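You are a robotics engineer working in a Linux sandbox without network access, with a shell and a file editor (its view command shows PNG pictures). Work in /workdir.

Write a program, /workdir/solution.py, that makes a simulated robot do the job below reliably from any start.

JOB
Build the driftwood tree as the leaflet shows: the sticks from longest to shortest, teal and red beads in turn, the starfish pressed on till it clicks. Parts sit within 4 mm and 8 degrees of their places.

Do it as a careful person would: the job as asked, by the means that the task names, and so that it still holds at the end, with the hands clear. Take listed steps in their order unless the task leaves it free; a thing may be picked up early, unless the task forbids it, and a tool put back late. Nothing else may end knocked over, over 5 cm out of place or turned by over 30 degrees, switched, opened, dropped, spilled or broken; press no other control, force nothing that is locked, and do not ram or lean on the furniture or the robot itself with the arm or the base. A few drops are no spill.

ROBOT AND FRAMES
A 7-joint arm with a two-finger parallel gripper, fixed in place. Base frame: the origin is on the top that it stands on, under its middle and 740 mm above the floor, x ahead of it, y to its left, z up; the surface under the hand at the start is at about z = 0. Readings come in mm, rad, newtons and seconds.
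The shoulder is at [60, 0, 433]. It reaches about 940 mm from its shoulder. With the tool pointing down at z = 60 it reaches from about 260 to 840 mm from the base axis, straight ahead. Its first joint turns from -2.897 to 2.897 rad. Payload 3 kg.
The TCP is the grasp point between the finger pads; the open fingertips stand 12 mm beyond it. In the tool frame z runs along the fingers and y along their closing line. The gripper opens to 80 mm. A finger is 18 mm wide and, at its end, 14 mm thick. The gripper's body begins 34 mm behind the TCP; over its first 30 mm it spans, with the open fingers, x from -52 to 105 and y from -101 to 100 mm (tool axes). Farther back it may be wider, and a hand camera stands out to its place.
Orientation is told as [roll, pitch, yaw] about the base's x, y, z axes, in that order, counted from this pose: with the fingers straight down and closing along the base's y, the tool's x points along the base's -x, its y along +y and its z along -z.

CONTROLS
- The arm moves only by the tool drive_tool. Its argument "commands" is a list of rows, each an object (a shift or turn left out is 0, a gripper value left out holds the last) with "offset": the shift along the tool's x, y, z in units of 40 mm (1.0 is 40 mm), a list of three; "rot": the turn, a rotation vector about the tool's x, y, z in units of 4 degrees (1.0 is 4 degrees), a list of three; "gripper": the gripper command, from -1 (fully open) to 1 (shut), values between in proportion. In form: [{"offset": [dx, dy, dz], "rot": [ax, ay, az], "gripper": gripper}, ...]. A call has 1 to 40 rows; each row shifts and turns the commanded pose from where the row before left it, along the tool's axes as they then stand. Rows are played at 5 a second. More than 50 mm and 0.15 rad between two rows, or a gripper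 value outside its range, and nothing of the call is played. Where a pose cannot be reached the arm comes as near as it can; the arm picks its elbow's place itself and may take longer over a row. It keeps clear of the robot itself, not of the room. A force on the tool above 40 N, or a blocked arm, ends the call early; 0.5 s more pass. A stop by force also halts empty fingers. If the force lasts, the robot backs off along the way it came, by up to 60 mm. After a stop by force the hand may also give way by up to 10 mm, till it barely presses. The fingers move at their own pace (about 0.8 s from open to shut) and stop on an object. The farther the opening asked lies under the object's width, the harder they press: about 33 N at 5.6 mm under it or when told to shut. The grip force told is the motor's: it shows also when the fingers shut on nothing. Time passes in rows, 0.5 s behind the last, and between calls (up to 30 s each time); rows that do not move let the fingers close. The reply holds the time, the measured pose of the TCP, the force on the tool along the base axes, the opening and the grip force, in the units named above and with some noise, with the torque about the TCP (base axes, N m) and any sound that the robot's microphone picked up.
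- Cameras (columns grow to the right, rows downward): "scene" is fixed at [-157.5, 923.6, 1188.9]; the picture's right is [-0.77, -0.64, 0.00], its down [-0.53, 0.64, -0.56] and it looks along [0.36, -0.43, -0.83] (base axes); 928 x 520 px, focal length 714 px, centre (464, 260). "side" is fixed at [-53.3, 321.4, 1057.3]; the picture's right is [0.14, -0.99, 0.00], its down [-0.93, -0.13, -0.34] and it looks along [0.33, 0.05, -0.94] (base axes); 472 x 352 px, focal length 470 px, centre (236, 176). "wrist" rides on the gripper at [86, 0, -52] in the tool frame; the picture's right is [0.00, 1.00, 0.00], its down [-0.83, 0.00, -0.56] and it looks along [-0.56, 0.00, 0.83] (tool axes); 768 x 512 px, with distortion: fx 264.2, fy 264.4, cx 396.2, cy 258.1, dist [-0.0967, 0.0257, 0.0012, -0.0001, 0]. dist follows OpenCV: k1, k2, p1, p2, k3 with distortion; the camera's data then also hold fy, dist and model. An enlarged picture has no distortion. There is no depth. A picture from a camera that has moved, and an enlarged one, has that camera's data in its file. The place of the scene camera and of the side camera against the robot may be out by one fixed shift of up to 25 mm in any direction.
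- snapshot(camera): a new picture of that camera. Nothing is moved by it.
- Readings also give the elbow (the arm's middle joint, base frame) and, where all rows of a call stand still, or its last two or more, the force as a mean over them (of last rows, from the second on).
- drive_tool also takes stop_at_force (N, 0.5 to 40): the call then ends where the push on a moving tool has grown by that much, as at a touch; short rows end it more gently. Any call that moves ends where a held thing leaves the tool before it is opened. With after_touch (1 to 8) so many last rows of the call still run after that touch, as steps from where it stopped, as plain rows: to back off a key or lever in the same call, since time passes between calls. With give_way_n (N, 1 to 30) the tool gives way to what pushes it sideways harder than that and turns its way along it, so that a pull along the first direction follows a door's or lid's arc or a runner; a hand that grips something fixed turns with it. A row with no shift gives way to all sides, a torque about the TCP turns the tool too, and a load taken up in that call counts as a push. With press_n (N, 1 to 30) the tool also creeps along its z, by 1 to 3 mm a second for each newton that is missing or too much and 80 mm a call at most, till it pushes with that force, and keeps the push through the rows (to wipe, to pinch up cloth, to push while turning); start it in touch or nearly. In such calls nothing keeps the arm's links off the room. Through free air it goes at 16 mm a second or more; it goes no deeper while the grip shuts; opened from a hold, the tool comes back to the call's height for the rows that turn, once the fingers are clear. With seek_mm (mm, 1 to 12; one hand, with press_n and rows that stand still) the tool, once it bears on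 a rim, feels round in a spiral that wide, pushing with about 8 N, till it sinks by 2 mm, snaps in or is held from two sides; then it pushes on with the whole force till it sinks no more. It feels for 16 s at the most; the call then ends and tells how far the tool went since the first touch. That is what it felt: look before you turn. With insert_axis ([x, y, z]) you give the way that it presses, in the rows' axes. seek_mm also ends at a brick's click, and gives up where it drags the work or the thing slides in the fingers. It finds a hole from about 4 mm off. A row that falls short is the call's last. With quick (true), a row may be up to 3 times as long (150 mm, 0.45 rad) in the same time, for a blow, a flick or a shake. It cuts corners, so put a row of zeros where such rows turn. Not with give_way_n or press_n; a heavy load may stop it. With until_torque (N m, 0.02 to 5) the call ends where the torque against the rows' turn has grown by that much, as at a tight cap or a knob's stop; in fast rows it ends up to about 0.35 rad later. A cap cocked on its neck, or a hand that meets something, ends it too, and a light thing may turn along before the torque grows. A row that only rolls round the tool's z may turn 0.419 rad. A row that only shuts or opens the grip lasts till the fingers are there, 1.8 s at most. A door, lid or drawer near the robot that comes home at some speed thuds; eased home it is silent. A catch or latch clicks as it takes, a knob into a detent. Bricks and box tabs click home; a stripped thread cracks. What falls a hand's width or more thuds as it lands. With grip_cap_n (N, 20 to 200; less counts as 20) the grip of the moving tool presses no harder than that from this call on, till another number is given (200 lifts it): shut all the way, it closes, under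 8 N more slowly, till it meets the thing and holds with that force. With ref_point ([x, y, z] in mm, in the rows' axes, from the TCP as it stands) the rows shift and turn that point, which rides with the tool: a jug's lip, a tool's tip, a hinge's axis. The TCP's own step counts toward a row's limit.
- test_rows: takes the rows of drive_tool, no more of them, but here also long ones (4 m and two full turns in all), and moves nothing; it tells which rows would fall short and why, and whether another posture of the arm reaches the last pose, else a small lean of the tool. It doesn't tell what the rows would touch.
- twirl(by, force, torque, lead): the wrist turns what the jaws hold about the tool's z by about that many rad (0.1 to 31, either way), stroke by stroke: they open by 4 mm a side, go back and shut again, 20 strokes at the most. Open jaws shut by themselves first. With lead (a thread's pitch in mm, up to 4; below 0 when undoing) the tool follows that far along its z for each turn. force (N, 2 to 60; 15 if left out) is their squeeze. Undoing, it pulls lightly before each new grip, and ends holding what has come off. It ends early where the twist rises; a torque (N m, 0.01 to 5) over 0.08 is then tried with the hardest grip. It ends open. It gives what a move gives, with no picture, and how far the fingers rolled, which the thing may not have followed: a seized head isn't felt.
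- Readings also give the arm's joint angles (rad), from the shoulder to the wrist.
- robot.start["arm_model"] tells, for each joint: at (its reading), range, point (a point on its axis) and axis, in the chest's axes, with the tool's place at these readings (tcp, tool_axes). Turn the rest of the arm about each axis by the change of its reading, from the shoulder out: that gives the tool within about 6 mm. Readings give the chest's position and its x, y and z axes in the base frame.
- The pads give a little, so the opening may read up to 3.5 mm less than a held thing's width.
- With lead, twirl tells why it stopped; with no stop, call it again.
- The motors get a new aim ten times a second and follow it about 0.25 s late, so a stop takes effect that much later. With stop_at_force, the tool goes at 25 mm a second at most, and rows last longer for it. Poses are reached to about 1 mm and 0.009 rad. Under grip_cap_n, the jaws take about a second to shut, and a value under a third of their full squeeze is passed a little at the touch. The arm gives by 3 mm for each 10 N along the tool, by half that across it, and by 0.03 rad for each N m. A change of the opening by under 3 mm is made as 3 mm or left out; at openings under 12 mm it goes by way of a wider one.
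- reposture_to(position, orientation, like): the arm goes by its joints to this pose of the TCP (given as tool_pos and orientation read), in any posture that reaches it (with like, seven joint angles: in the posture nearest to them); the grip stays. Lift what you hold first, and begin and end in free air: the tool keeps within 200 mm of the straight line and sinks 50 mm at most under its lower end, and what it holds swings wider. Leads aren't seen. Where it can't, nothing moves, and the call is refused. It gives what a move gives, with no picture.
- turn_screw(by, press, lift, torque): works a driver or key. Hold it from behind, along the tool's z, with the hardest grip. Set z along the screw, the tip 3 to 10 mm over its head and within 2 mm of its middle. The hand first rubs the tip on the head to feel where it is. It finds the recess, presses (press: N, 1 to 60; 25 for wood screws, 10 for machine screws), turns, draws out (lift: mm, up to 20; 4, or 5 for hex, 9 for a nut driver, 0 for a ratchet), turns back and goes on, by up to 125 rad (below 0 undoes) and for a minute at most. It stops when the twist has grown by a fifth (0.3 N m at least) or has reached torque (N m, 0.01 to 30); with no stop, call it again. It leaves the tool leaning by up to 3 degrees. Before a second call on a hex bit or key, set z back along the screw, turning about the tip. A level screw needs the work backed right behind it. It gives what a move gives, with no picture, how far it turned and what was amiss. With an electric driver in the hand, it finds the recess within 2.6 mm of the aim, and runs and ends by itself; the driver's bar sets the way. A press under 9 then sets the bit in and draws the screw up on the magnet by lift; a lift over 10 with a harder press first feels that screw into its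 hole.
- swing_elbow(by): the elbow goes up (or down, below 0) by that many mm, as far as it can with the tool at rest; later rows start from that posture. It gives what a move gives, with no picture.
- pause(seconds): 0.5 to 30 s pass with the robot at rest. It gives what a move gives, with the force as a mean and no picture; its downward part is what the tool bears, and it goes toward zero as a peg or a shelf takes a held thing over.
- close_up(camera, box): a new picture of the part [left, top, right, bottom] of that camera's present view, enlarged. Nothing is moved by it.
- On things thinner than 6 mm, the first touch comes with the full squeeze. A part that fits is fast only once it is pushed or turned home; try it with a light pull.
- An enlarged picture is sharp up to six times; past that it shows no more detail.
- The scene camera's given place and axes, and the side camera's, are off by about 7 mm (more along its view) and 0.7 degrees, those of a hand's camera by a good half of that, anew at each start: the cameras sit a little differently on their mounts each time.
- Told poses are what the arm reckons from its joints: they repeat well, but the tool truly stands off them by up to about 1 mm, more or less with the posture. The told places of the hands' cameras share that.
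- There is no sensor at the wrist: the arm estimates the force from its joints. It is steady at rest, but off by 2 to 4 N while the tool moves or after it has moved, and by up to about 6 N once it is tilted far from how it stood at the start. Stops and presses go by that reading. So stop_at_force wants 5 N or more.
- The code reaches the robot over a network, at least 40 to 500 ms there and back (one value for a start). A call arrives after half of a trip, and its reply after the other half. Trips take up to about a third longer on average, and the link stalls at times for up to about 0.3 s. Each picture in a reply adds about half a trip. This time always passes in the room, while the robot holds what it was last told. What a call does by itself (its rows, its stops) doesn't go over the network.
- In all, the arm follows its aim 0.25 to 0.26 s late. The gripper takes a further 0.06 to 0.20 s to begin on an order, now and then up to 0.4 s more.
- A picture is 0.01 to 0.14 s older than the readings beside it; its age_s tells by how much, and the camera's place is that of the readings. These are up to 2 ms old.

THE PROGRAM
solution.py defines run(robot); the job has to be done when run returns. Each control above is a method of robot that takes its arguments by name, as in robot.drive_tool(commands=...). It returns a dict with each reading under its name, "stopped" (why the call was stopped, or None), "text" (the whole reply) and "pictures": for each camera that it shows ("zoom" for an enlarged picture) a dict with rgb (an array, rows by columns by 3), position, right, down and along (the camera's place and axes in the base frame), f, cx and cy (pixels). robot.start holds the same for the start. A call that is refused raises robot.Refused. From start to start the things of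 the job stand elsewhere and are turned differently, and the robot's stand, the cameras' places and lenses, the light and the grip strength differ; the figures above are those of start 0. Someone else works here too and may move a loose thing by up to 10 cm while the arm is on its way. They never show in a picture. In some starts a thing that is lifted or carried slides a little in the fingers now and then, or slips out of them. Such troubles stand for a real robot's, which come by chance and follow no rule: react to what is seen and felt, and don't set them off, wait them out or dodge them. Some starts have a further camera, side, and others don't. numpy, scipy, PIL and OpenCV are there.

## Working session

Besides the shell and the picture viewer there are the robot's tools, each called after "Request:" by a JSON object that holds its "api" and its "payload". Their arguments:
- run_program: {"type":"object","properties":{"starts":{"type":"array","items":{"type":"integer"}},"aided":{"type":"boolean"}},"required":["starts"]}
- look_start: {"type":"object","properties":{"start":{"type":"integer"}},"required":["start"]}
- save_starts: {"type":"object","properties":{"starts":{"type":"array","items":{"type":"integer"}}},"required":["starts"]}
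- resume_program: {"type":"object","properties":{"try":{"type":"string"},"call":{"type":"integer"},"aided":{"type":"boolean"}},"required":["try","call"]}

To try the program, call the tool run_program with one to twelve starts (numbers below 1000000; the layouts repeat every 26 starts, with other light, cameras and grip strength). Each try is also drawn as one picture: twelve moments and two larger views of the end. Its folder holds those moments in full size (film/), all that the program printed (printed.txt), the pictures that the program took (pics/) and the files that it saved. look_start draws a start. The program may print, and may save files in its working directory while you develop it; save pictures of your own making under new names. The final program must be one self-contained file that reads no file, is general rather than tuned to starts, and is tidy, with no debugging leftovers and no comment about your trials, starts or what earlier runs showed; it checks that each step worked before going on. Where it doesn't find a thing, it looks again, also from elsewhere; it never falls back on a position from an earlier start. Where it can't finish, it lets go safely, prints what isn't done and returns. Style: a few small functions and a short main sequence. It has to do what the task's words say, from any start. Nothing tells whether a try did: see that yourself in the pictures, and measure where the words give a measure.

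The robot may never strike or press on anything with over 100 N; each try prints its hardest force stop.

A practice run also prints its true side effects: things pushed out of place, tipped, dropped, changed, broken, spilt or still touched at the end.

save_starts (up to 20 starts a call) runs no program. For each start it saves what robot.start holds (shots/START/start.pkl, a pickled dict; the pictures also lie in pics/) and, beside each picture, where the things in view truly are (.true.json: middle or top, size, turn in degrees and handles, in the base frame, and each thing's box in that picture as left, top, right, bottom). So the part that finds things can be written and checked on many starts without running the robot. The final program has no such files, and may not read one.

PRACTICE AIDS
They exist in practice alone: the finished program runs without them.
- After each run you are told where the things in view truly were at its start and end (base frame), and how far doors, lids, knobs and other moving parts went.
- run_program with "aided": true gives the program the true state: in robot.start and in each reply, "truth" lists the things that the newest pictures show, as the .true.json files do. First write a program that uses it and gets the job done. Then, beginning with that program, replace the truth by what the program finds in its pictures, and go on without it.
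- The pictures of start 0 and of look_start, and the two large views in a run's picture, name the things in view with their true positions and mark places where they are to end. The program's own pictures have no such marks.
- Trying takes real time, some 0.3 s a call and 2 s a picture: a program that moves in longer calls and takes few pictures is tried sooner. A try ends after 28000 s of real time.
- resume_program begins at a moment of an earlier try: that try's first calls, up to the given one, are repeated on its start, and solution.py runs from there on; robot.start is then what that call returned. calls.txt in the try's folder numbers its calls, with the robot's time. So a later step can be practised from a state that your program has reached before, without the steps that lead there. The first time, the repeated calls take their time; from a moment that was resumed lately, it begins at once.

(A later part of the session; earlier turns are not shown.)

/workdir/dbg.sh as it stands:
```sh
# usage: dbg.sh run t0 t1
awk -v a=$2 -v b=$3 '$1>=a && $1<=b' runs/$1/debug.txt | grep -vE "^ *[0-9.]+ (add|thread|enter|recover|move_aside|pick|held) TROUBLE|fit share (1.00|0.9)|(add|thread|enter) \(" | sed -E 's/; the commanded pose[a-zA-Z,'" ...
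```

Request:
{"api": "run_program", "payload": {"starts": [117,130,132,134,135,137,138,144,145,148,149,150]}}

```text
start 117: the program ran to its end; ended at 1386 s after 771 calls; force stops 0; side effects: none; picture: runs/040_start117/film.png
truly, at the start (base frame, mm): stone tree stand middle [497.0, 67.0, 137.0], turned -136.0 degrees; trunk piece middle [553.0, -100.0, 14.0], turned 156.0 degrees; driftwood stick middle [438.0, 165.0, 8.0], turned 48.0 degrees; teal bead middle [613.0, 29.0, 7.0], turned -131.0 degrees; driftwood stick middle [255.0, -53.0, 8.0], turned 46.0 degrees; red bead middle [397.0, -175.0, 7.0], turned -111.0 degrees; driftwood stick middle [738.0, 312.0, 8.0], turned 130.0 degrees; teal bead middle [359.0, -32.0, 7.0], turned -53.0 degrees; driftwood stick middle [618.0, 161.0, 8.0], turned -33.0 degrees; red bead middle [278.0, 163.0, 7.0], turned 129.0 degrees; driftwood stick middle [407.0, -329.0, 8.0], turned 103.0 degrees; teal bead middle [673.0, 45.0, 7.0], turned -61.0 degrees; driftwood stick middle [709.0, 206.0, 8.0], turned -73.0 degrees; red bead middle [415.0, -67.0, 7.0], turned 72.0 degrees; driftwood stick middle [96.0, -158.0, 8.0], turned 140.0 degrees; teal bead middle [489.0, -268.0, 7.0], turned -42.0 degrees
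truly, at the end (base frame, mm): stone tree stand middle [497.0, 67.0, 137.0], turned -136.0 degrees; trunk piece middle [496.0, 67.0, 49.0], turned 61.0 degrees; driftwood stick middle [496.0, 68.0, 70.0], turned 73.0 degrees; teal bead middle [496.0, 66.0, 84.0], turned -102.0 degrees; driftwood stick middle [496.0, 66.0, 98.0], turned 96.0 degrees; red bead middle [498.0, 66.0, 223.0], turned 4.0 degrees; driftwood stick middle [496.0, 66.0, 126.0], turned 53.0 degrees; teal bead middle [497.0, 67.0, 140.0], turned 79.0 degrees; driftwood stick middle [497.0, 68.0, 154.0], turned 86.0 degrees; red bead middle [497.0, 67.0, 168.0], turned 113.0 degrees; driftwood stick middle [497.0, 66.0, 182.0], turned -130.0 degrees; teal bead middle [498.0, 67.0, 195.0], turned -8.0 degrees; driftwood stick middle [497.0, 66.0, 209.0], turned -90.0 degrees; red bead middle [497.0, 67.0, 112.0], turned -172.0 degrees; driftwood stick middle [497.0, 66.0, 237.0], turned -115.0 degrees; teal bead middle [498.0, 67.0, 251.0], turned 90.0 degrees
Trying again: the arm was stopped: stopped in row 7: the held thing left the tool; the commanded pose is now the measured one.
Trying again: the arm was stopped: stopped in row 5: the held thing left the tool; the commanded pose is now the measured one.
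Trying again: the arm was stopped: stopped in row 1: the held thing left the tool; the commanded pose is now the measured one.
The tree is built.

start 130: the program ran to its end; ended at 1244 s after 663 calls; force stops 0; side effects: none; picture: runs/040_start130/film.png
truly, at the start (base frame, mm): stone tree stand middle [310.0, 330.0, 137.0], turned -90.0 degrees; trunk piece middle [200.0, 174.0, 14.0], turned 134.0 degrees; driftwood stick middle [225.0, 441.0, 8.0], turned 6.0 degrees; teal bead middle [482.0, 114.0, 7.0], turned 163.0 degrees; driftwood stick middle [221.0, 90.0, 8.0], turned 2.0 degrees; red bead middle [386.0, 72.0, 7.0], turned 54.0 degrees; driftwood stick middle [386.0, 585.0, 8.0], turned -103.0 degrees; teal bead middle [78.0, 322.0, 7.0], turned -129.0 degrees; driftwood stick middle [424.0, 357.0, 8.0], turned 91.0 degrees; red bead middle [444.0, 169.0, 7.0], turned -34.0 degrees; driftwood stick middle [287.0, -14.0, 8.0], turned 8.0 degrees; teal bead middle [282.0, 161.0, 7.0], turned -1.0 degrees; driftwood stick middle [217.0, 636.0, 8.0], turned -60.0 degrees; red bead middle [190.0, 341.0, 7.0], turned -151.0 degrees; driftwood stick middle [484.0, -38.0, 8.0], turned -74.0 degrees; teal bead middle [375.0, 158.0, 7.0], turned 121.0 degrees
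truly, at the end (base frame, mm): stone tree stand middle [310.0, 330.0, 137.0], turned -90.0 degrees; trunk piece middle [311.0, 330.0, 49.0], turned 169.0 degrees; driftwood stick middle [310.0, 331.0, 70.0], turned -119.0 degrees; teal bead middle [311.0, 331.0, 251.0], turned -61.0 degrees; driftwood stick middle [310.0, 331.0, 98.0], turned 85.0 degrees; red bead middle [310.0, 330.0, 223.0], turned 96.0 degrees; driftwood stick middle [310.0, 330.0, 126.0], turned -139.0 degrees; teal bead middle [309.0, 329.0, 195.0], turned -159.0 degrees; driftwood stick middle [310.0, 330.0, 154.0], turned 74.0 degrees; red bead middle [310.0, 329.0, 168.0], turned -14.0 degrees; driftwood stick middle [311.0, 330.0, 182.0], turned 38.0 degrees; driftwood stick middle [311.0, 330.0, 209.0], turned -102.0 degrees; red bead middle [309.0, 330.0, 112.0], turned 149.0 degrees; driftwood stick middle [310.0, 330.0, 237.0], turned 54.0 degrees; teal bead middle [310.0, 330.0, 140.0], turned -145.0 degrees; starfish topper middle [310.0, 330.0, 295.0], turned -121.0 degrees
The tree is built.

start 132: the program ran to its end; ended at 1062 s after 649 calls; force stops 0; side effects: none; picture: runs/040_start132/film.png
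truly, at the start (base frame, mm): stone tree stand middle [297.0, 302.0, 137.0], turned -89.0 degrees; trunk piece middle [319.0, 161.0, 14.0], turned -121.0 degrees; driftwood stick middle [330.0, 470.0, 8.0], turned 4.0 degrees; teal bead middle [429.0, 245.0, 7.0], turned -120.0 degrees; driftwood stick middle [249.0, 20.0, 8.0], turned 2.0 degrees; red bead middle [124.0, 440.0, 7.0], turned -18.0 degrees; driftwood stick middle [254.0, 672.0, 8.0], turned -22.0 degrees; teal bead middle [449.0, 53.0, 7.0], turned -140.0 degrees; driftwood stick middle [320.0, 405.0, 8.0], turned 2.0 degrees; red bead middle [341.0, 69.0, 7.0], turned -42.0 degrees; driftwood stick middle [393.0, -54.0, 8.0], turned -25.0 degrees; teal bead middle [376.0, 193.0, 7.0], turned 62.0 degrees; driftwood stick middle [324.0, 551.0, 8.0], turned 25.0 degrees; red bead middle [173.0, 282.0, 7.0], turned -73.0 degrees; driftwood stick middle [397.0, -221.0, 8.0], turned -55.0 degrees; teal bead middle [124.0, 312.0, 7.0], turned 133.0 degrees
truly, at the end (base frame, mm): stone tree stand middle [297.0, 302.0, 137.0], turned -89.0 degrees; trunk piece middle [298.0, 302.0, 49.0], turned -56.0 degrees; driftwood stick middle [296.0, 302.0, 70.0], turned 25.0 degrees; teal bead middle [298.0, 301.0, 140.0], turned -57.0 degrees; driftwood stick middle [298.0, 301.0, 98.0], turned 48.0 degrees; red bead middle [298.0, 302.0, 168.0], turned -39.0 degrees; driftwood stick middle [298.0, 301.0, 126.0], turned 6.0 degrees; teal bead middle [298.0, 302.0, 251.0], turned 21.0 degrees; driftwood stick middle [298.0, 300.0, 154.0], turned 39.0 degrees; red bead middle [297.0, 301.0, 223.0], turned -30.0 degrees; driftwood stick middle [297.0, 300.0, 182.0], turned 1.0 degrees; teal bead middle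 [297.0, 302.0, 84.0], turned -150.0 degrees; driftwood stick middle [297.0, 302.0, 209.0], turned 43.0 degrees; red bead middle [297.0, 301.0, 112.0], turned -147.0 degrees; driftwood stick middle [297.0, 301.0, 237.0], turned 18.0 degrees; teal bead middle [297.0, 301.0, 195.0], turned 76.0 degrees
The tree is built.

start 134: the program ran to its end; ended at 1316 s after 666 calls; force stops 0; side effects: none; picture: runs/040_start134/film.png
truly, at the start (base frame, mm): stone tree stand middle [140.0, -410.0, 137.0], turned -67.0 degrees; trunk piece middle [357.0, -508.0, 14.0], turned 102.0 degrees; driftwood stick middle [280.0, -176.0, 8.0], turned 0.0 degrees; teal bead middle [277.0, -495.0, 7.0], turned 36.0 degrees; driftwood stick middle [288.0, -631.0, 8.0], turned 0.0 degrees; red bead middle [203.0, -569.0, 7.0], turned 84.0 degrees; driftwood stick middle [436.0, -21.0, 8.0], turned 44.0 degrees; teal bead middle [52.0, -718.0, 7.0], turned -48.0 degrees; driftwood stick middle [264.0, -270.0, 8.0], turned 173.0 degrees; red bead middle [411.0, -332.0, 7.0], turned 87.0 degrees; driftwood stick middle [237.0, -686.0, 8.0], turned 0.0 degrees; teal bead middle [265.0, -444.0, 7.0], turned 169.0 degrees; driftwood stick middle [234.0, -118.0, 8.0], turned 6.0 degrees; red bead middle [378.0, -439.0, 7.0], turned -131.0 degrees; driftwood stick middle [246.0, -762.0, 8.0], turned 119.0 degrees; teal bead middle [275.0, -356.0, 7.0], turned -11.0 degrees
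truly, at the end (base frame, mm): stone tree stand middle [140.0, -411.0, 137.0], turned -67.0 degrees; trunk piece middle [141.0, -411.0, 49.0], turned 134.0 degrees; driftwood stick middle [140.0, -410.0, 70.0], turned -107.0 degrees; teal bead middle [140.0, -411.0, 195.0], turned -26.0 degrees; driftwood stick middle [140.0, -411.0, 98.0], turned -83.0 degrees; red bead middle [139.0, -410.0, 112.0], turned 66.0 degrees; driftwood stick middle [141.0, -410.0, 126.0], turned 51.0 degrees; teal bead middle [140.0, -411.0, 251.0], turned 9.0 degrees; driftwood stick middle [139.0, -411.0, 154.0], turned 86.0 degrees; red bead middle [139.0, -410.0, 223.0], turned 160.0 degrees; driftwood stick middle [140.0, -410.0, 182.0], turned -130.0 degrees; teal bead middle [140.0, -410.0, 84.0], turned 123.0 degrees; driftwood stick middle [140.0, -411.0, 209.0], turned -90.0 degrees; red bead middle [140.0, -410.0, 168.0], turned -73.0 degrees; driftwood stick middle [139.0, -411.0, 237.0], turned -114.0 degrees; teal bead middle [141.0, -412.0, 140.0], turned -52.0 degrees
The tree is built.

start 135: the program ran to its end; ended at 1183 s after 673 calls; force stops 0; side effects: none; picture: runs/040_start135/film.png
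truly, at the start (base frame, mm): stone tree stand middle [367.0, 182.0, 137.0], turned -56.0 degrees; trunk piece middle [410.0, 41.0, 14.0], turned 108.0 degrees; driftwood stick middle [626.0, 174.0, 8.0], turned -43.0 degrees; teal bead middle [376.0, -49.0, 7.0], turned 164.0 degrees; driftwood stick middle [308.0, -142.0, 8.0], turned -41.0 degrees; red bead middle [294.0, 43.0, 7.0], turned -106.0 degrees; driftwood stick middle [669.0, 355.0, 8.0], turned -65.0 degrees; teal bead middle [241.0, -288.0, 7.0], turned 56.0 degrees; driftwood stick middle [561.0, -2.0, 8.0], turned -174.0 degrees; red bead middle [340.0, 19.0, 7.0], turned -5.0 degrees; driftwood stick middle [362.0, -357.0, 8.0], turned 27.0 degrees; teal bead middle [503.0, 206.0, 7.0], turned -146.0 degrees; driftwood stick middle [756.0, 135.0, 8.0], turned -28.0 degrees; red bead middle [596.0, 124.0, 7.0], turned -166.0 degrees; driftwood stick middle [193.0, -136.0, 8.0], turned 43.0 degrees; teal bead middle [276.0, -29.0, 7.0], turned 119.0 degrees
truly, at the end (base frame, mm): stone tree stand middle [367.0, 182.0, 137.0], turned -56.0 degrees; trunk piece middle [368.0, 183.0, 49.0], turned -160.0 degrees; driftwood stick middle [367.0, 181.0, 70.0], turned -60.0 degrees; teal bead middle [368.0, 182.0, 195.0], turned -38.0 degrees; driftwood stick middle [367.0, 182.0, 98.0], turned -36.0 degrees; red bead middle [368.0, 181.0, 112.0], turned -45.0 degrees; driftwood stick middle [369.0, 182.0, 126.0], turned 101.0 degrees; teal bead middle [367.0, 181.0, 251.0], turned 144.0 degrees; driftwood stick middle [367.0, 181.0, 154.0], turned 135.0 degrees; red bead middle [367.0, 181.0, 168.0], turned 143.0 degrees; driftwood stick middle [368.0, 182.0, 182.0], turned -82.0 degrees;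 teal bead middle [367.0, 181.0, 84.0], turned -146.0 degrees; driftwood stick middle [366.0, 182.0, 209.0], turned 139.0 degrees; red bead middle [367.0, 182.0, 223.0], turned -152.0 degrees; driftwood stick middle [368.0, 182.0, 237.0], turned 114.0 degrees; teal bead middle [367.0, 182.0, 140.0], turned 165.0 degrees
The tree is built.

start 137: the program ran to its end; ended at 1493 s after 861 calls; force stops 0; side effects: none; picture: runs/040_start137/film.png
truly, at the start (base frame, mm): stone tree stand middle [405.0, 277.0, 137.0], turned -12.0 degrees; trunk piece middle [471.0, 140.0, 14.0], turned 132.0 degrees; driftwood stick middle [209.0, 261.0, 8.0], turned 91.0 degrees; teal bead middle [407.0, 123.0, 7.0], turned 163.0 degrees; driftwood stick middle [618.0, 238.0, 8.0], turned 95.0 degrees; red bead middle [555.0, 377.0, 7.0], turned 123.0 degrees; driftwood stick middle [17.0, 401.0, 8.0], turned -81.0 degrees; teal bead middle [540.0, 173.0, 7.0], turned 8.0 degrees; driftwood stick middle [285.0, 314.0, 8.0], turned 88.0 degrees; red bead middle [404.0, 40.0, 7.0], turned -160.0 degrees; driftwood stick middle [685.0, 264.0, 8.0], turned 93.0 degrees; teal bead middle [663.0, 422.0, 7.0], turned 21.0 degrees; driftwood stick middle [124.0, 350.0, 8.0], turned 87.0 degrees; red bead middle [276.0, 104.0, 7.0], turned -5.0 degrees; driftwood stick middle [779.0, 342.0, 8.0], turned -116.0 degrees; teal bead middle [736.0, 148.0, 7.0], turned -64.0 degrees
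truly, at the end (base frame, mm): stone tree stand middle [405.0, 277.0, 137.0], turned -12.0 degrees; trunk piece middle [405.0, 277.0, 49.0], turned -164.0 degrees; driftwood stick middle [405.0, 277.0, 70.0], turned 49.0 degrees; teal bead middle [406.0, 278.0, 84.0], turned -135.0 degrees; driftwood stick middle [405.0, 279.0, 98.0], turned 72.0 degrees; red bead middle [405.0, 278.0, 223.0], turned -155.0 degrees; driftwood stick middle [405.0, 278.0, 126.0], turned -151.0 degrees; teal bead middle [405.0, 276.0, 195.0], turned 24.0 degrees; driftwood stick middle [406.0, 277.0, 154.0], turned 63.0 degrees; red bead middle [406.0, 278.0, 168.0], turned -104.0 degrees; driftwood stick middle [406.0, 276.0, 182.0], turned 26.0 degrees; teal bead middle [406.0, 278.0, 140.0], turned 144.0 degrees; driftwood stick middle [405.0, 278.0, 209.0], turned 65.0 degrees; red bead middle [405.0, 277.0, 112.0], turned 104.0 degrees; driftwood stick middle [405.0, 278.0, 237.0], turned -139.0 degrees; teal bead middle [406.0, 277.0, 251.0], turned -109.0 degrees
Trying again: the red has slipped.
Trying again: the teal is not where it was seen.
Trying again: the red has slipped.
Trying again: the red has slipped.
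Trying again: the teal has slipped.
Trying again: the teal has slipped.
Trying again: the teal has slipped.
The tree is built.

start 138: the program ran to its end; ended at 1257 s after 705 calls; force stops 0; side effects: none; picture: runs/040_start138/film.png
truly, at the start (base frame, mm): stone tree stand middle [460.0, 27.0, 137.0], turned -137.0 degrees; trunk piece middle [314.0, -65.0, 14.0], turned 119.0 degrees; driftwood stick middle [568.0, 163.0, 8.0], turned -51.0 degrees; teal bead middle [425.0, 141.0, 7.0], turned -176.0 degrees; driftwood stick middle [331.0, -317.0, 8.0], turned -141.0 degrees; red bead middle [241.0, 8.0, 7.0], turned -8.0 degrees; driftwood stick middle [707.0, 269.0, 8.0], turned 122.0 degrees; teal bead middle [388.0, 210.0, 7.0], turned 155.0 degrees; driftwood stick middle [553.0, 89.0, 8.0], turned -42.0 degrees; red bead middle [299.0, 61.0, 7.0], turned -18.0 degrees; driftwood stick middle [268.0, -264.0, 8.0], turned 29.0 degrees; teal bead middle [236.0, -190.0, 7.0], turned 22.0 degrees; driftwood stick middle [598.0, 243.0, 8.0], turned 133.0 degrees; red bead middle [367.0, 106.0, 7.0], turned 173.0 degrees; driftwood stick middle [53.0, -232.0, 8.0], turned -72.0 degrees; teal bead middle [423.0, -338.0, 7.0], turned 64.0 degrees
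truly, at the end (base frame, mm): stone tree stand middle [460.0, 27.0, 137.0], turned -137.0 degrees; trunk piece middle [459.0, 27.0, 49.0], turned 123.0 degrees; driftwood stick middle [459.0, 27.0, 70.0], turned -23.0 degrees; teal bead middle [460.0, 26.0, 84.0], turned 128.0 degrees; driftwood stick middle [460.0, 26.0, 98.0], turned 0.0 degrees; red bead middle [460.0, 26.0, 223.0], turned -6.0 degrees; driftwood stick middle [460.0, 27.0, 126.0], turned -43.0 degrees; teal bead middle [461.0, 27.0, 140.0], turned 131.0 degrees; driftwood stick middle [459.0, 27.0, 154.0], turned -10.0 degrees; red bead middle [459.0, 26.0, 168.0], turned -151.0 degrees; driftwood stick middle [460.0, 26.0, 182.0], turned 134.0 degrees; teal bead middle [460.0, 28.0, 195.0], turned 40.0 degrees; driftwood stick middle [460.0, 26.0, 209.0], turned 174.0 degrees; red bead middle [460.0, 27.0, 112.0], turned 61.0 degrees; driftwood stick middle [459.0, 27.0, 237.0], turned -31.0 degrees; teal bead middle [460.0, 26.0, 251.0], turned 163.0 degrees
Trying again: the arm was stopped: stopped in row 19: the held thing left the tool; the commanded pose is now the measured one.
The tree is built.

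start 144: the program ran to its end; ended at 1043 s after 634 calls; force stops 1, the hardest at 40 N; side effects: none; picture: runs/040_start144/film.png
truly, at the start (base frame, mm): stone tree stand middle [401.0, -57.0, 137.0], turned -131.0 degrees; trunk piece middle [263.0, 25.0, 14.0], turned 143.0 degrees; driftwood stick middle [573.0, 121.0, 8.0], turned 136.0 degrees; teal bead middle [369.0, 107.0, 7.0], turned 67.0 degrees; driftwood stick middle [218.0, -157.0, 8.0], turned -43.0 degrees; red bead middle [81.0, -293.0, 7.0], turned 141.0 degrees; driftwood stick middle [610.0, 281.0, 8.0], turned 7.0 degrees; teal bead middle [340.0, 36.0, 7.0], turned 15.0 degrees; driftwood stick middle [542.0, 25.0, 8.0], turned 128.0 degrees; red bead middle [426.0, -212.0, 7.0], turned -155.0 degrees; driftwood stick middle [124.0, -213.0, 8.0], turned -35.0 degrees; teal bead middle [224.0, -446.0, 7.0], turned 132.0 degrees; driftwood stick middle [721.0, 116.0, 8.0], turned 3.0 degrees; red bead middle [447.0, -162.0, 7.0], turned 143.0 degrees; driftwood stick middle [16.0, -334.0, 8.0], turned -110.0 degrees; teal bead middle [331.0, -202.0, 7.0], turned 150.0 degrees
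truly, at the end (base frame, mm): stone tree stand middle [401.0, -57.0, 137.0], turned -131.0 degrees; trunk piece middle [401.0, -56.0, 49.0], turned 55.0 degrees; driftwood stick middle [402.0, -57.0, 70.0], turned -132.0 degrees; teal bead middle [401.0, -57.0, 195.0], turned -5.0 degrees; driftwood stick middle [400.0, -56.0, 98.0], turned 72.0 degrees; red bead middle [401.0, -56.0, 223.0], turned 159.0 degrees; driftwood stick middle [401.0, -57.0, 126.0], turned 29.0 degrees; teal bead middle [401.0, -57.0, 84.0], turned -126.0 degrees; driftwood stick middle [401.0, -56.0, 154.0], turned -118.0 degrees; red bead middle [402.0, -57.0, 168.0], turned -152.0 degrees; driftwood stick middle [401.0, -56.0, 182.0], turned 26.0 degrees; teal bead middle [402.0, -57.0, 251.0], turned -171.0 degrees; driftwood stick middle [402.0, -57.0, 209.0], turned -115.0 degrees; red bead middle [400.0, -57.0, 112.0], turned -155.0 degrees; driftwood stick middle [401.0, -57.0, 237.0], turned 42.0 degrees; teal bead middle [401.0, -57.0, 140.0], turned -167.0 degrees
Trying again: the arm was stopped: stopped in row 3: the held thing left the tool; the commanded pose is now the measured one.
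The tree is built.

start 145: the program ran to its end; ended at 1346 s after 748 calls; force stops 0; side effects: none; picture: runs/040_start145/film.png
truly, at the start (base frame, mm): stone tree stand middle [317.0, 348.0, 137.0], turned -90.0 degrees; trunk piece middle [582.0, 164.0, 14.0], turned -161.0 degrees; driftwood stick middle [172.0, 569.0, 8.0], turned -1.0 degrees; teal bead middle [323.0, 210.0, 7.0], turned -58.0 degrees; driftwood stick middle [245.0, 125.0, 8.0], turned 9.0 degrees; red bead middle [457.0, 46.0, 7.0], turned 180.0 degrees; driftwood stick middle [343.0, 752.0, 8.0], turned -17.0 degrees; teal bead middle [202.0, 354.0, 7.0], turned 139.0 degrees; driftwood stick middle [319.0, 470.0, 8.0], turned -2.0 degrees; red bead middle [409.0, 184.0, 7.0], turned 38.0 degrees; driftwood stick middle [391.0, -75.0, 8.0], turned -41.0 degrees; teal bead middle [290.0, 251.0, 7.0], turned 0.0 degrees; driftwood stick middle [373.0, 608.0, 8.0], turned -15.0 degrees; red bead middle [156.0, 315.0, 7.0], turned 41.0 degrees; driftwood stick middle [264.0, -9.0, 8.0], turned -31.0 degrees; teal bead middle [548.0, 101.0, 7.0], turned -66.0 degrees
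truly, at the end (base frame, mm): stone tree stand middle [317.0, 348.0, 137.0], turned -90.0 degrees; trunk piece middle [316.0, 347.0, 49.0], turned -116.0 degrees; driftwood stick middle [316.0, 348.0, 70.0], turned 133.0 degrees; teal bead middle [317.0, 348.0, 195.0], turned 58.0 degrees; driftwood stick middle [316.0, 348.0, 98.0], turned -24.0 degrees; red bead middle [318.0, 347.0, 223.0], turned -114.0 degrees; driftwood stick middle [318.0, 348.0, 126.0], turned -67.0 degrees; teal bead middle [316.0, 347.0, 140.0], turned 2.0 degrees; driftwood stick middle [317.0, 347.0, 154.0], turned -35.0 degrees; red bead middle [317.0, 347.0, 168.0], turned -57.0 degrees; driftwood stick middle [317.0, 347.0, 182.0], turned 110.0 degrees; teal bead middle [317.0, 347.0, 84.0], turned -2.0 degrees; driftwood stick middle [316.0, 347.0, 209.0], turned 151.0 degrees; red bead middle [317.0, 348.0, 112.0], turned 54.0 degrees; driftwood stick middle [317.0, 347.0, 237.0], turned 126.0 degrees; teal bead middle [317.0, 346.0, 251.0], turned -36.0 degrees
Trying again: the arm was stopped: stopped in row 5: the held thing left the tool; the commanded pose is now the measured one.
Trying again: the arm was stopped: stopped in row 5: the held thing left the tool; the commanded pose is now the measured one.
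Trying again: the stick is not where it was seen.
Trying again: the arm was stopped: stopped in row 16: the held thing left the tool; the commanded pose is now the measured one.
The tree is built.

start 148: the program ran to its end; ended at 1102 s after 666 calls; force stops 0; side effects: none; picture: runs/040_start148/film.png
truly, at the start (base frame, mm): stone tree stand middle [299.0, 386.0, 137.0], turned 176.0 degrees; trunk piece middle [209.0, 498.0, 14.0], turned 95.0 degrees; driftwood stick middle [336.0, 565.0, 8.0], turned -3.0 degrees; teal bead middle [457.0, 391.0, 7.0], turned 18.0 degrees; driftwood stick middle [245.0, 165.0, 8.0], turned 23.0 degrees; red bead middle [157.0, 434.0, 7.0], turned -66.0 degrees; driftwood stick middle [204.0, 739.0, 8.0], turned 32.0 degrees; teal bead middle [461.0, 298.0, 7.0], turned 162.0 degrees; driftwood stick middle [356.0, 502.0, 8.0], turned -173.0 degrees; red bead middle [272.0, 280.0, 7.0], turned 137.0 degrees; driftwood stick middle [269.0, 48.0, 8.0], turned -24.0 degrees; teal bead middle [491.0, 67.0, 7.0], turned -160.0 degrees; driftwood stick middle [319.0, 620.0, 8.0], turned 179.0 degrees; red bead middle [154.0, 333.0, 7.0], turned 114.0 degrees; driftwood stick middle [244.0, -54.0, 8.0], turned 152.0 degrees; teal bead middle [439.0, 71.0, 7.0], turned -54.0 degrees
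truly, at the end (base frame, mm): stone tree stand middle [299.0, 386.0, 137.0], turned 176.0 degrees; trunk piece middle [299.0, 386.0, 49.0], turned 99.0 degrees; driftwood stick middle [298.0, 386.0, 70.0], turned -50.0 degrees; teal bead middle [298.0, 386.0, 84.0], turned -105.0 degrees; driftwood stick middle [298.0, 384.0, 98.0], turned 156.0 degrees; red bead middle [299.0, 386.0, 168.0], turned -128.0 degrees; driftwood stick middle [299.0, 386.0, 126.0], turned -67.0 degrees; teal bead middle [299.0, 386.0, 140.0], turned 38.0 degrees; driftwood stick middle [299.0, 386.0, 154.0], turned -34.0 degrees; red bead middle [298.0, 385.0, 112.0], turned 148.0 degrees; driftwood stick middle [300.0, 386.0, 182.0], turned 109.0 degrees; teal bead middle [299.0, 386.0, 251.0], turned -87.0 degrees; driftwood stick middle [298.0, 386.0, 209.0], turned -31.0 degrees; red bead middle [299.0, 387.0, 223.0], turned 110.0 degrees; driftwood stick middle [299.0, 386.0, 237.0], turned -54.0 degrees; teal bead middle [299.0, 386.0, 195.0], turned 61.0 degrees
Trying again: the trunk is not where it was seen.
The tree is built.

start 149: the program ran to its end; ended at 1125 s after 666 calls; force stops 0; side effects: none; picture: runs/040_start149/film.png
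truly, at the start (base frame, mm): stone tree stand middle [91.0, 416.0, 137.0], turned -4.0 degrees; trunk piece middle [427.0, 557.0, 14.0], turned -114.0 degrees; driftwood stick middle [222.0, 573.0, 8.0], turned -3.0 degrees; teal bead middle [405.0, 250.0, 7.0], turned 74.0 degrees; driftwood stick middle [229.0, 135.0, 8.0], turned 2.0 degrees; red bead middle [419.0, 308.0, 7.0], turned 99.0 degrees; driftwood stick middle [217.0, 662.0, 8.0], turned -2.0 degrees; teal bead middle [369.0, 313.0, 7.0], turned -87.0 degrees; driftwood stick middle [252.0, 347.0, 8.0], turned 121.0 degrees; red bead middle [268.0, 471.0, 7.0], turned -155.0 degrees; driftwood stick middle [290.0, 57.0, 8.0], turned 8.0 degrees; teal bead middle [259.0, 215.0, 7.0], turned -171.0 degrees; driftwood stick middle [212.0, 767.0, 8.0], turned 57.0 degrees; red bead middle [93.0, 252.0, 7.0], turned -47.0 degrees; driftwood stick middle [288.0, -61.0, 8.0], turned 23.0 degrees; teal bead middle [484.0, 91.0, 7.0], turned 169.0 degrees
truly, at the end (base frame, mm): stone tree stand middle [91.0, 416.0, 137.0], turned -4.0 degrees; trunk piece middle [91.0, 416.0, 49.0], turned -156.0 degrees; driftwood stick middle [91.0, 415.0, 70.0], turned 36.0 degrees; teal bead middle [91.0, 416.0, 195.0], turned 73.0 degrees; driftwood stick middle [91.0, 416.0, 98.0], turned 61.0 degrees; red bead middle [91.0, 416.0, 168.0], turned 164.0 degrees; driftwood stick middle [91.0, 416.0, 126.0], turned -163.0 degrees; teal bead middle [92.0, 417.0, 140.0], turned 26.0 degrees; driftwood stick middle [92.0, 417.0, 154.0], turned -130.0 degrees; red bead middle [91.0, 415.0, 112.0], turned -117.0 degrees; driftwood stick middle [91.0, 417.0, 182.0], turned 14.0 degrees; teal bead middle [92.0, 417.0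, 84.0], turned -106.0 degrees; driftwood stick middle [92.0, 416.0, 209.0], turned -126.0 degrees; red bead middle [91.0, 417.0, 223.0], turned -18.0 degrees; driftwood stick middle [92.0, 417.0, 237.0], turned 30.0 degrees; teal bead middle [92.0, 417.0, 251.0], turned -107.0 degrees
Trying again: the arm was stopped: stopped in row 5: the held thing left the tool; the commanded pose is now the measured one.
The tree is built.

start 150: the program ran to its end; ended at 1710 s after 947 calls; force stops 0; side effects: none; picture: runs/040_start150/film.png
truly, at the start (base frame, mm): stone tree stand middle [428.0, -23.0, 137.0], turned 35.0 degrees; trunk piece middle [303.0, 29.0, 14.0], turned 170.0 degrees; driftwood stick middle [679.0, 132.0, 8.0], turned 40.0 degrees; teal bead middle [364.0, 117.0, 7.0], turned 143.0 degrees; driftwood stick middle [345.0, -253.0, 8.0], turned -42.0 degrees; red bead middle [215.0, -284.0, 7.0], turned -46.0 degrees; driftwood stick middle [565.0, 264.0, 8.0], turned -174.0 degrees; teal bead middle [260.0, 147.0, 7.0], turned -117.0 degrees; driftwood stick middle [503.0, 66.0, 8.0], turned -46.0 degrees; red bead middle [80.0, -286.0, 7.0], turned 64.0 degrees; driftwood stick middle [115.0, -169.0, 8.0], turned -48.0 degrees; teal bead middle [313.0, -298.0, 7.0], turned -159.0 degrees; driftwood stick middle [493.0, -128.0, 8.0], turned -138.0 degrees; red bead middle [345.0, 167.0, 7.0], turned -87.0 degrees; driftwood stick middle [413.0, -190.0, 8.0], turned 162.0 degrees; teal bead middle [279.0, 84.0, 7.0], turned -150.0 degrees
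truly, at the end (base frame, mm): stone tree stand middle [428.0, -23.0, 137.0], turned 35.0 degrees; trunk piece middle [428.0, -23.0, 49.0], turned 40.0 degrees; driftwood stick middle [429.0, -23.0, 70.0], turned -12.0 degrees; teal bead middle [428.0, -23.0, 84.0], turned 56.0 degrees; driftwood stick middle [429.0, -22.0, 98.0], turned 12.0 degrees; red bead middle [428.0, -23.0, 168.0], turned -34.0 degrees; driftwood stick middle [428.0, -24.0, 126.0], turned 150.0 degrees; teal bead middle [428.0, -23.0, 195.0], turned 174.0 degrees; driftwood stick middle [428.0, -23.0, 154.0], turned -178.0 degrees; red bead middle [428.0, -23.0, 223.0], turned 154.0 degrees; driftwood stick middle [427.0, -24.0, 182.0], turned -34.0 degrees; teal bead middle [428.0, -24.0, 251.0], turned -125.0 degrees; driftwood stick middle [428.0, -23.0, 209.0], turned 5.0 degrees; red bead middle [428.0, -23.0, 112.0], turned -123.0 degrees; driftwood stick middle [428.0, -23.0, 237.0], turned 162.0 degrees; teal bead middle [429.0, -24.0, 140.0], turned 145.0 degrees
Trying again: the arm was stopped: stopped in row 10: the arm was blocked (forearm on something outside); the commanded pose is now the measured one.
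Trying again: the stick is not where it was seen.
Trying again: the star is not where it was seen.
Trying again: the arm was stopped: stopped in row 3: the held thing left the tool; the commanded pose is now the measured one.
Trying again: the fingers met something above the star.
Trying again: the fingers met something above the star.
Trying again: the star is not where it was seen.
Trying again: the arm was stopped: stopped in row 15: the held thing left the tool; the commanded pose is now the measured one.
The tree is built.
```

```bash
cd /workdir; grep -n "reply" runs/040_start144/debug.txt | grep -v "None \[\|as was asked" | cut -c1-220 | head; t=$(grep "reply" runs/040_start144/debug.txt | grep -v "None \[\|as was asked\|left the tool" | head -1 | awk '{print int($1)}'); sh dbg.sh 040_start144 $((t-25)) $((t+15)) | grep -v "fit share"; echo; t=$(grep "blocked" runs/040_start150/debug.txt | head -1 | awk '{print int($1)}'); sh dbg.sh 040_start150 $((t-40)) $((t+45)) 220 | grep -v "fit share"
```

```text
89:  169.8    reply None thud [399.6, -56.4, 183.7] [-2.3, 0.8, 0.8] 44.5 []
149:  295.8    reply None thud [401.8, -57.3, 181.6] [-2.6, 1.5, 0.4] 34.7 []
176:  354.9    reply None thud [392.6, -79.9, 260.3] [-1.6, 2.4, 1.4] 40.6 []
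210:  404.9    reply None thud [400.2, -56.8, 246.4] [-1.6, 2.1, 0.7] 35.0 []
479:  926.8    reply stopped in row 3: the held thing left the tool; the commanded pose is now the measured one thud [283.4, -396.4, 363.7] [-4.0, 2.4, 1.6] 0.0 []
534: 1030.6    reply None snap [405.3, -60.2, 285.7] [-4.7, 1.3, 17.6] 36.1 []
  145.2 pick True [v 15]
  152.1 held <grasp at [-0.8  0.1 16.9] rv [-0.3 42.3 -0.1] w 28.3> [v 16]
  156.3 rod_fit () -> [400.77 -57.1 ] [v 18]
  156.3 held <grasp at [-1.   0.2 17. ] rv [-0.3 42.3 -0.1] w 28.3> [v 19]
  169.8    reply None thud [399.6, -56.4, 183.7] [-2.3, 0.8, 0.8] 44.5 []
  176.8 sits () -> True [v 20]

  140.4 pick True [v 15]
  146.2 held <grasp at [-0.5 -0.2 16.4] rv [-0.  35.2  0.1] w 30.5> [v 16]
  150.0 rod_fit () -> [427.83 -22.27] [v 18]
  150.0 held <grasp at [-0.6 -0.6 16.4] rv [-0.  35.2  0.1] w 30.5> [v 19]
  159.9    reply None thud [426.7, -23.0, 244.4] [1.8, -3.4, -0.1] 44.4 []
  165.0 sits () -> True [v 20]
  170.7 look_at (<stick108 [ 493.6 -130. ] -141>) -> True [v 21]
  176.7 first_reachable () -> (<stick108 [ 493.6 -130. ] -141>, <grasp at [ 0.   0.  15.7] rv [ 0. 15.  0.] w 28.0>, (<pose [ 493.6 -130.    15.7] [191.  15.]>)) [v 21]
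  180.9    reply stopped in row 10: the arm was blocked (forearm on something outside)[493.0, -129.3, 145.6] [1.3, 0.0, -0.6] 68.4 []
  190.6 look_at (<stick108 [ 493.6 -128.2] -141>) -> True [v 22]
  190.6 recover (<stick108 [ 493.6 -128.2] -141>) -> None [v 22]
  196.1 look_at (<stick108 [ 493.8 -128.6] -141>) -> True [v 23]
  196.1 first_reachable () -> None [v 23]
  196.1 pick False [v 23]
  198.2 look_at (<stick78 [ 413.2 -190.4] 165>) -> True [v 24]
  201.8 first_reachable () -> (<stick78 [ 413.2 -190.4] 345>, <grasp at [ 0.   0.  15.7] rv [ 0. 15.  0.] w 28.0>, (<pose [ 413.2 -190.4   15.7] [14. 15.]>)) [v 24]
  205.7 measured <stick78 [ 414.3 -189.7] 345> [v 25]
  214.4 pick True [v 25]
  220.2 first_reachable () -> (<stick78 [602. 180.] 18>, <grasp at [-0.5 -0.4 15.3] rv [-0.5 15.1 -0.1] w 26.2>, (<pose [601.6 179.4  15.3] [ 0. 15.]>)) [v 25]
```

View /workdir/runs/040_start150/film.png

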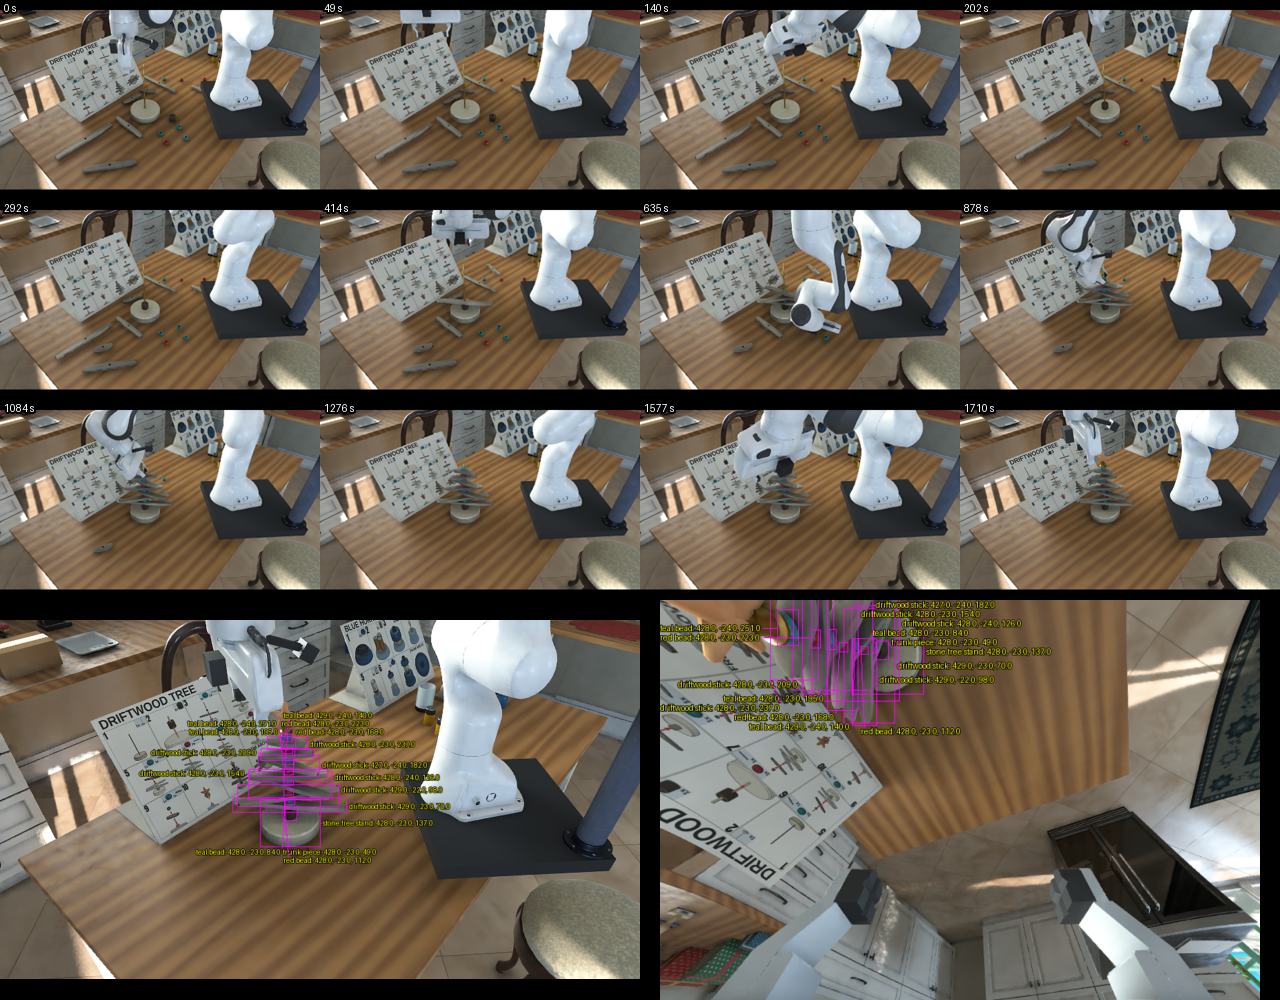

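```bash
cd /workdir && ls runs/040_start150; grep -n -i "block" runs/040_start150/calls.txt | cut -c1-600; grep -n -i "force\b\|40" runs/040_start144/calls.txt | grep -i "stop" | grep -v "stop_at" | cut -c1-300 | head; head -c 600 runs/040_start144/calls.txt; grep "reply stopped" runs/040_start144/debug.txt | sed -E 's/; the commanded pose[a-zA-Z ]*//' | cut -c1-200; grep "press" runs/040_start144/debug.txt | tail -12
```

```text
calls.txt
debug.txt
film
film.png
log.pkl
pics
printed.txt
solution.py
1 0.8 s drive_tool
2 2.1 s drive_tool
3 6.2 s drive_tool
4 7.6 s reposture_to
5 7.7 s snapshot
6 8.9 s drive_tool
7 9.1 s snapshot
8 15.6 s drive_tool
9 16.9 s reposture_to
10 17.0 s snapshot
11 18.2 s drive_tool
12 18.4 s snapshot
13 27.3 s drive_tool
14 31.6 s drive_tool
15 33.2 s reposture_to
16 33.4 s snapshot
17 34.6 s drive_tool
18 34.7 s snapshot
19 41.5 s drive_tool
20 42.7 s reposture_to
21 42.9 s snapshot
22 44.1 s drive_tool
23 44.2 s snapshot
24 53.0 s drive_tool
25 57.3 s drive_tool
26 58.9 s reposture_to
27 59.1 s snapshot
28 60.2 s drive_tool
29 60.4 s snapshot
30 67.0 s drive_t  921.6    reply stopped in row 1: the force on the tool passed its limit at 40 N (the readings are from after the stop)[224.1, -447.4, 18.1] [-1.2, 1.9, 5.2] 19.9 []
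  926.8    reply stopped in row 3: the held thing left the tool[283.4, -396.4, 363.7] [-4.0, 2.4, 1.6] 0.0 []
 1027.1    reply stopped in row 6: the force on the tool changed by as much as was asked's line, as far along as the tool got None [405.8, -60.0, 287.0] [-3.4, 3.3, 3.6] 36.1 []
 1027.1    press [405.8, -60.0, 287.0] [-3.4, 3.3, 3.6]
 1027.9    press [405.8, -60.0, 286.9] [-3.5, 3.2, 6.4]
 1028.8    press [405.8, -59.9, 286.9] [-3.8, 2.9, 10.2]
 1029.7    press [405.8, -59.9, 286.8] [-4.1, 2.5, 14.0]
 1030.6    press [405.3, -60.2, 285.7] [-4.7, 1.3, 17.6]
 1030.6 press_home () -> True [0.0s, view 139]
```

```bash
cd /workdir && ls && wc -l src/*.py && cat build.sh && ls tries 2>/dev/null | tail -30
```

```text
build.sh
collect.py
cur.py
dbg.sh
dev.py
ed.py
fanset.pkl
heldset.py
kin.py
lg.py
lib0.py
maps.py
mont.py
pics
rect.py
rodset.py
rows.pkl
runs
shots
slides.py
solution.py
src
src_v1
src_v2
src_v3
src_v4
src_v5
src_v6
src_v7
starset.pkl
start0
t.py
t10.py
t11.py
t12.py
t13.py
t14.py
t15.py
t16.py
t17.py
t18.py
t19.py
t2.py
t20.py
t21.py
t3.py
t4.py
t5.py
t6.py
t7.py
t8.py
t9.py
topview.py
truth.py
view
why.py
yaws.py
  134 src/a_head.py
   84 src/b_view.py
   89 src/c_parts.py
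  207 src/d_fit.py
   85 src/debug.py
  196 src/e_table.py
  158 src/f_arm.py
  254 src/g_plan.py
  398 src/h_main.py
 1605 total
cat src/[a-z]_*.py > solution.py
[ "$1" = dev ] && cat src/debug.py >> solution.py
python3 -c "import ast;ast.parse(open('solution.py').read())"
```

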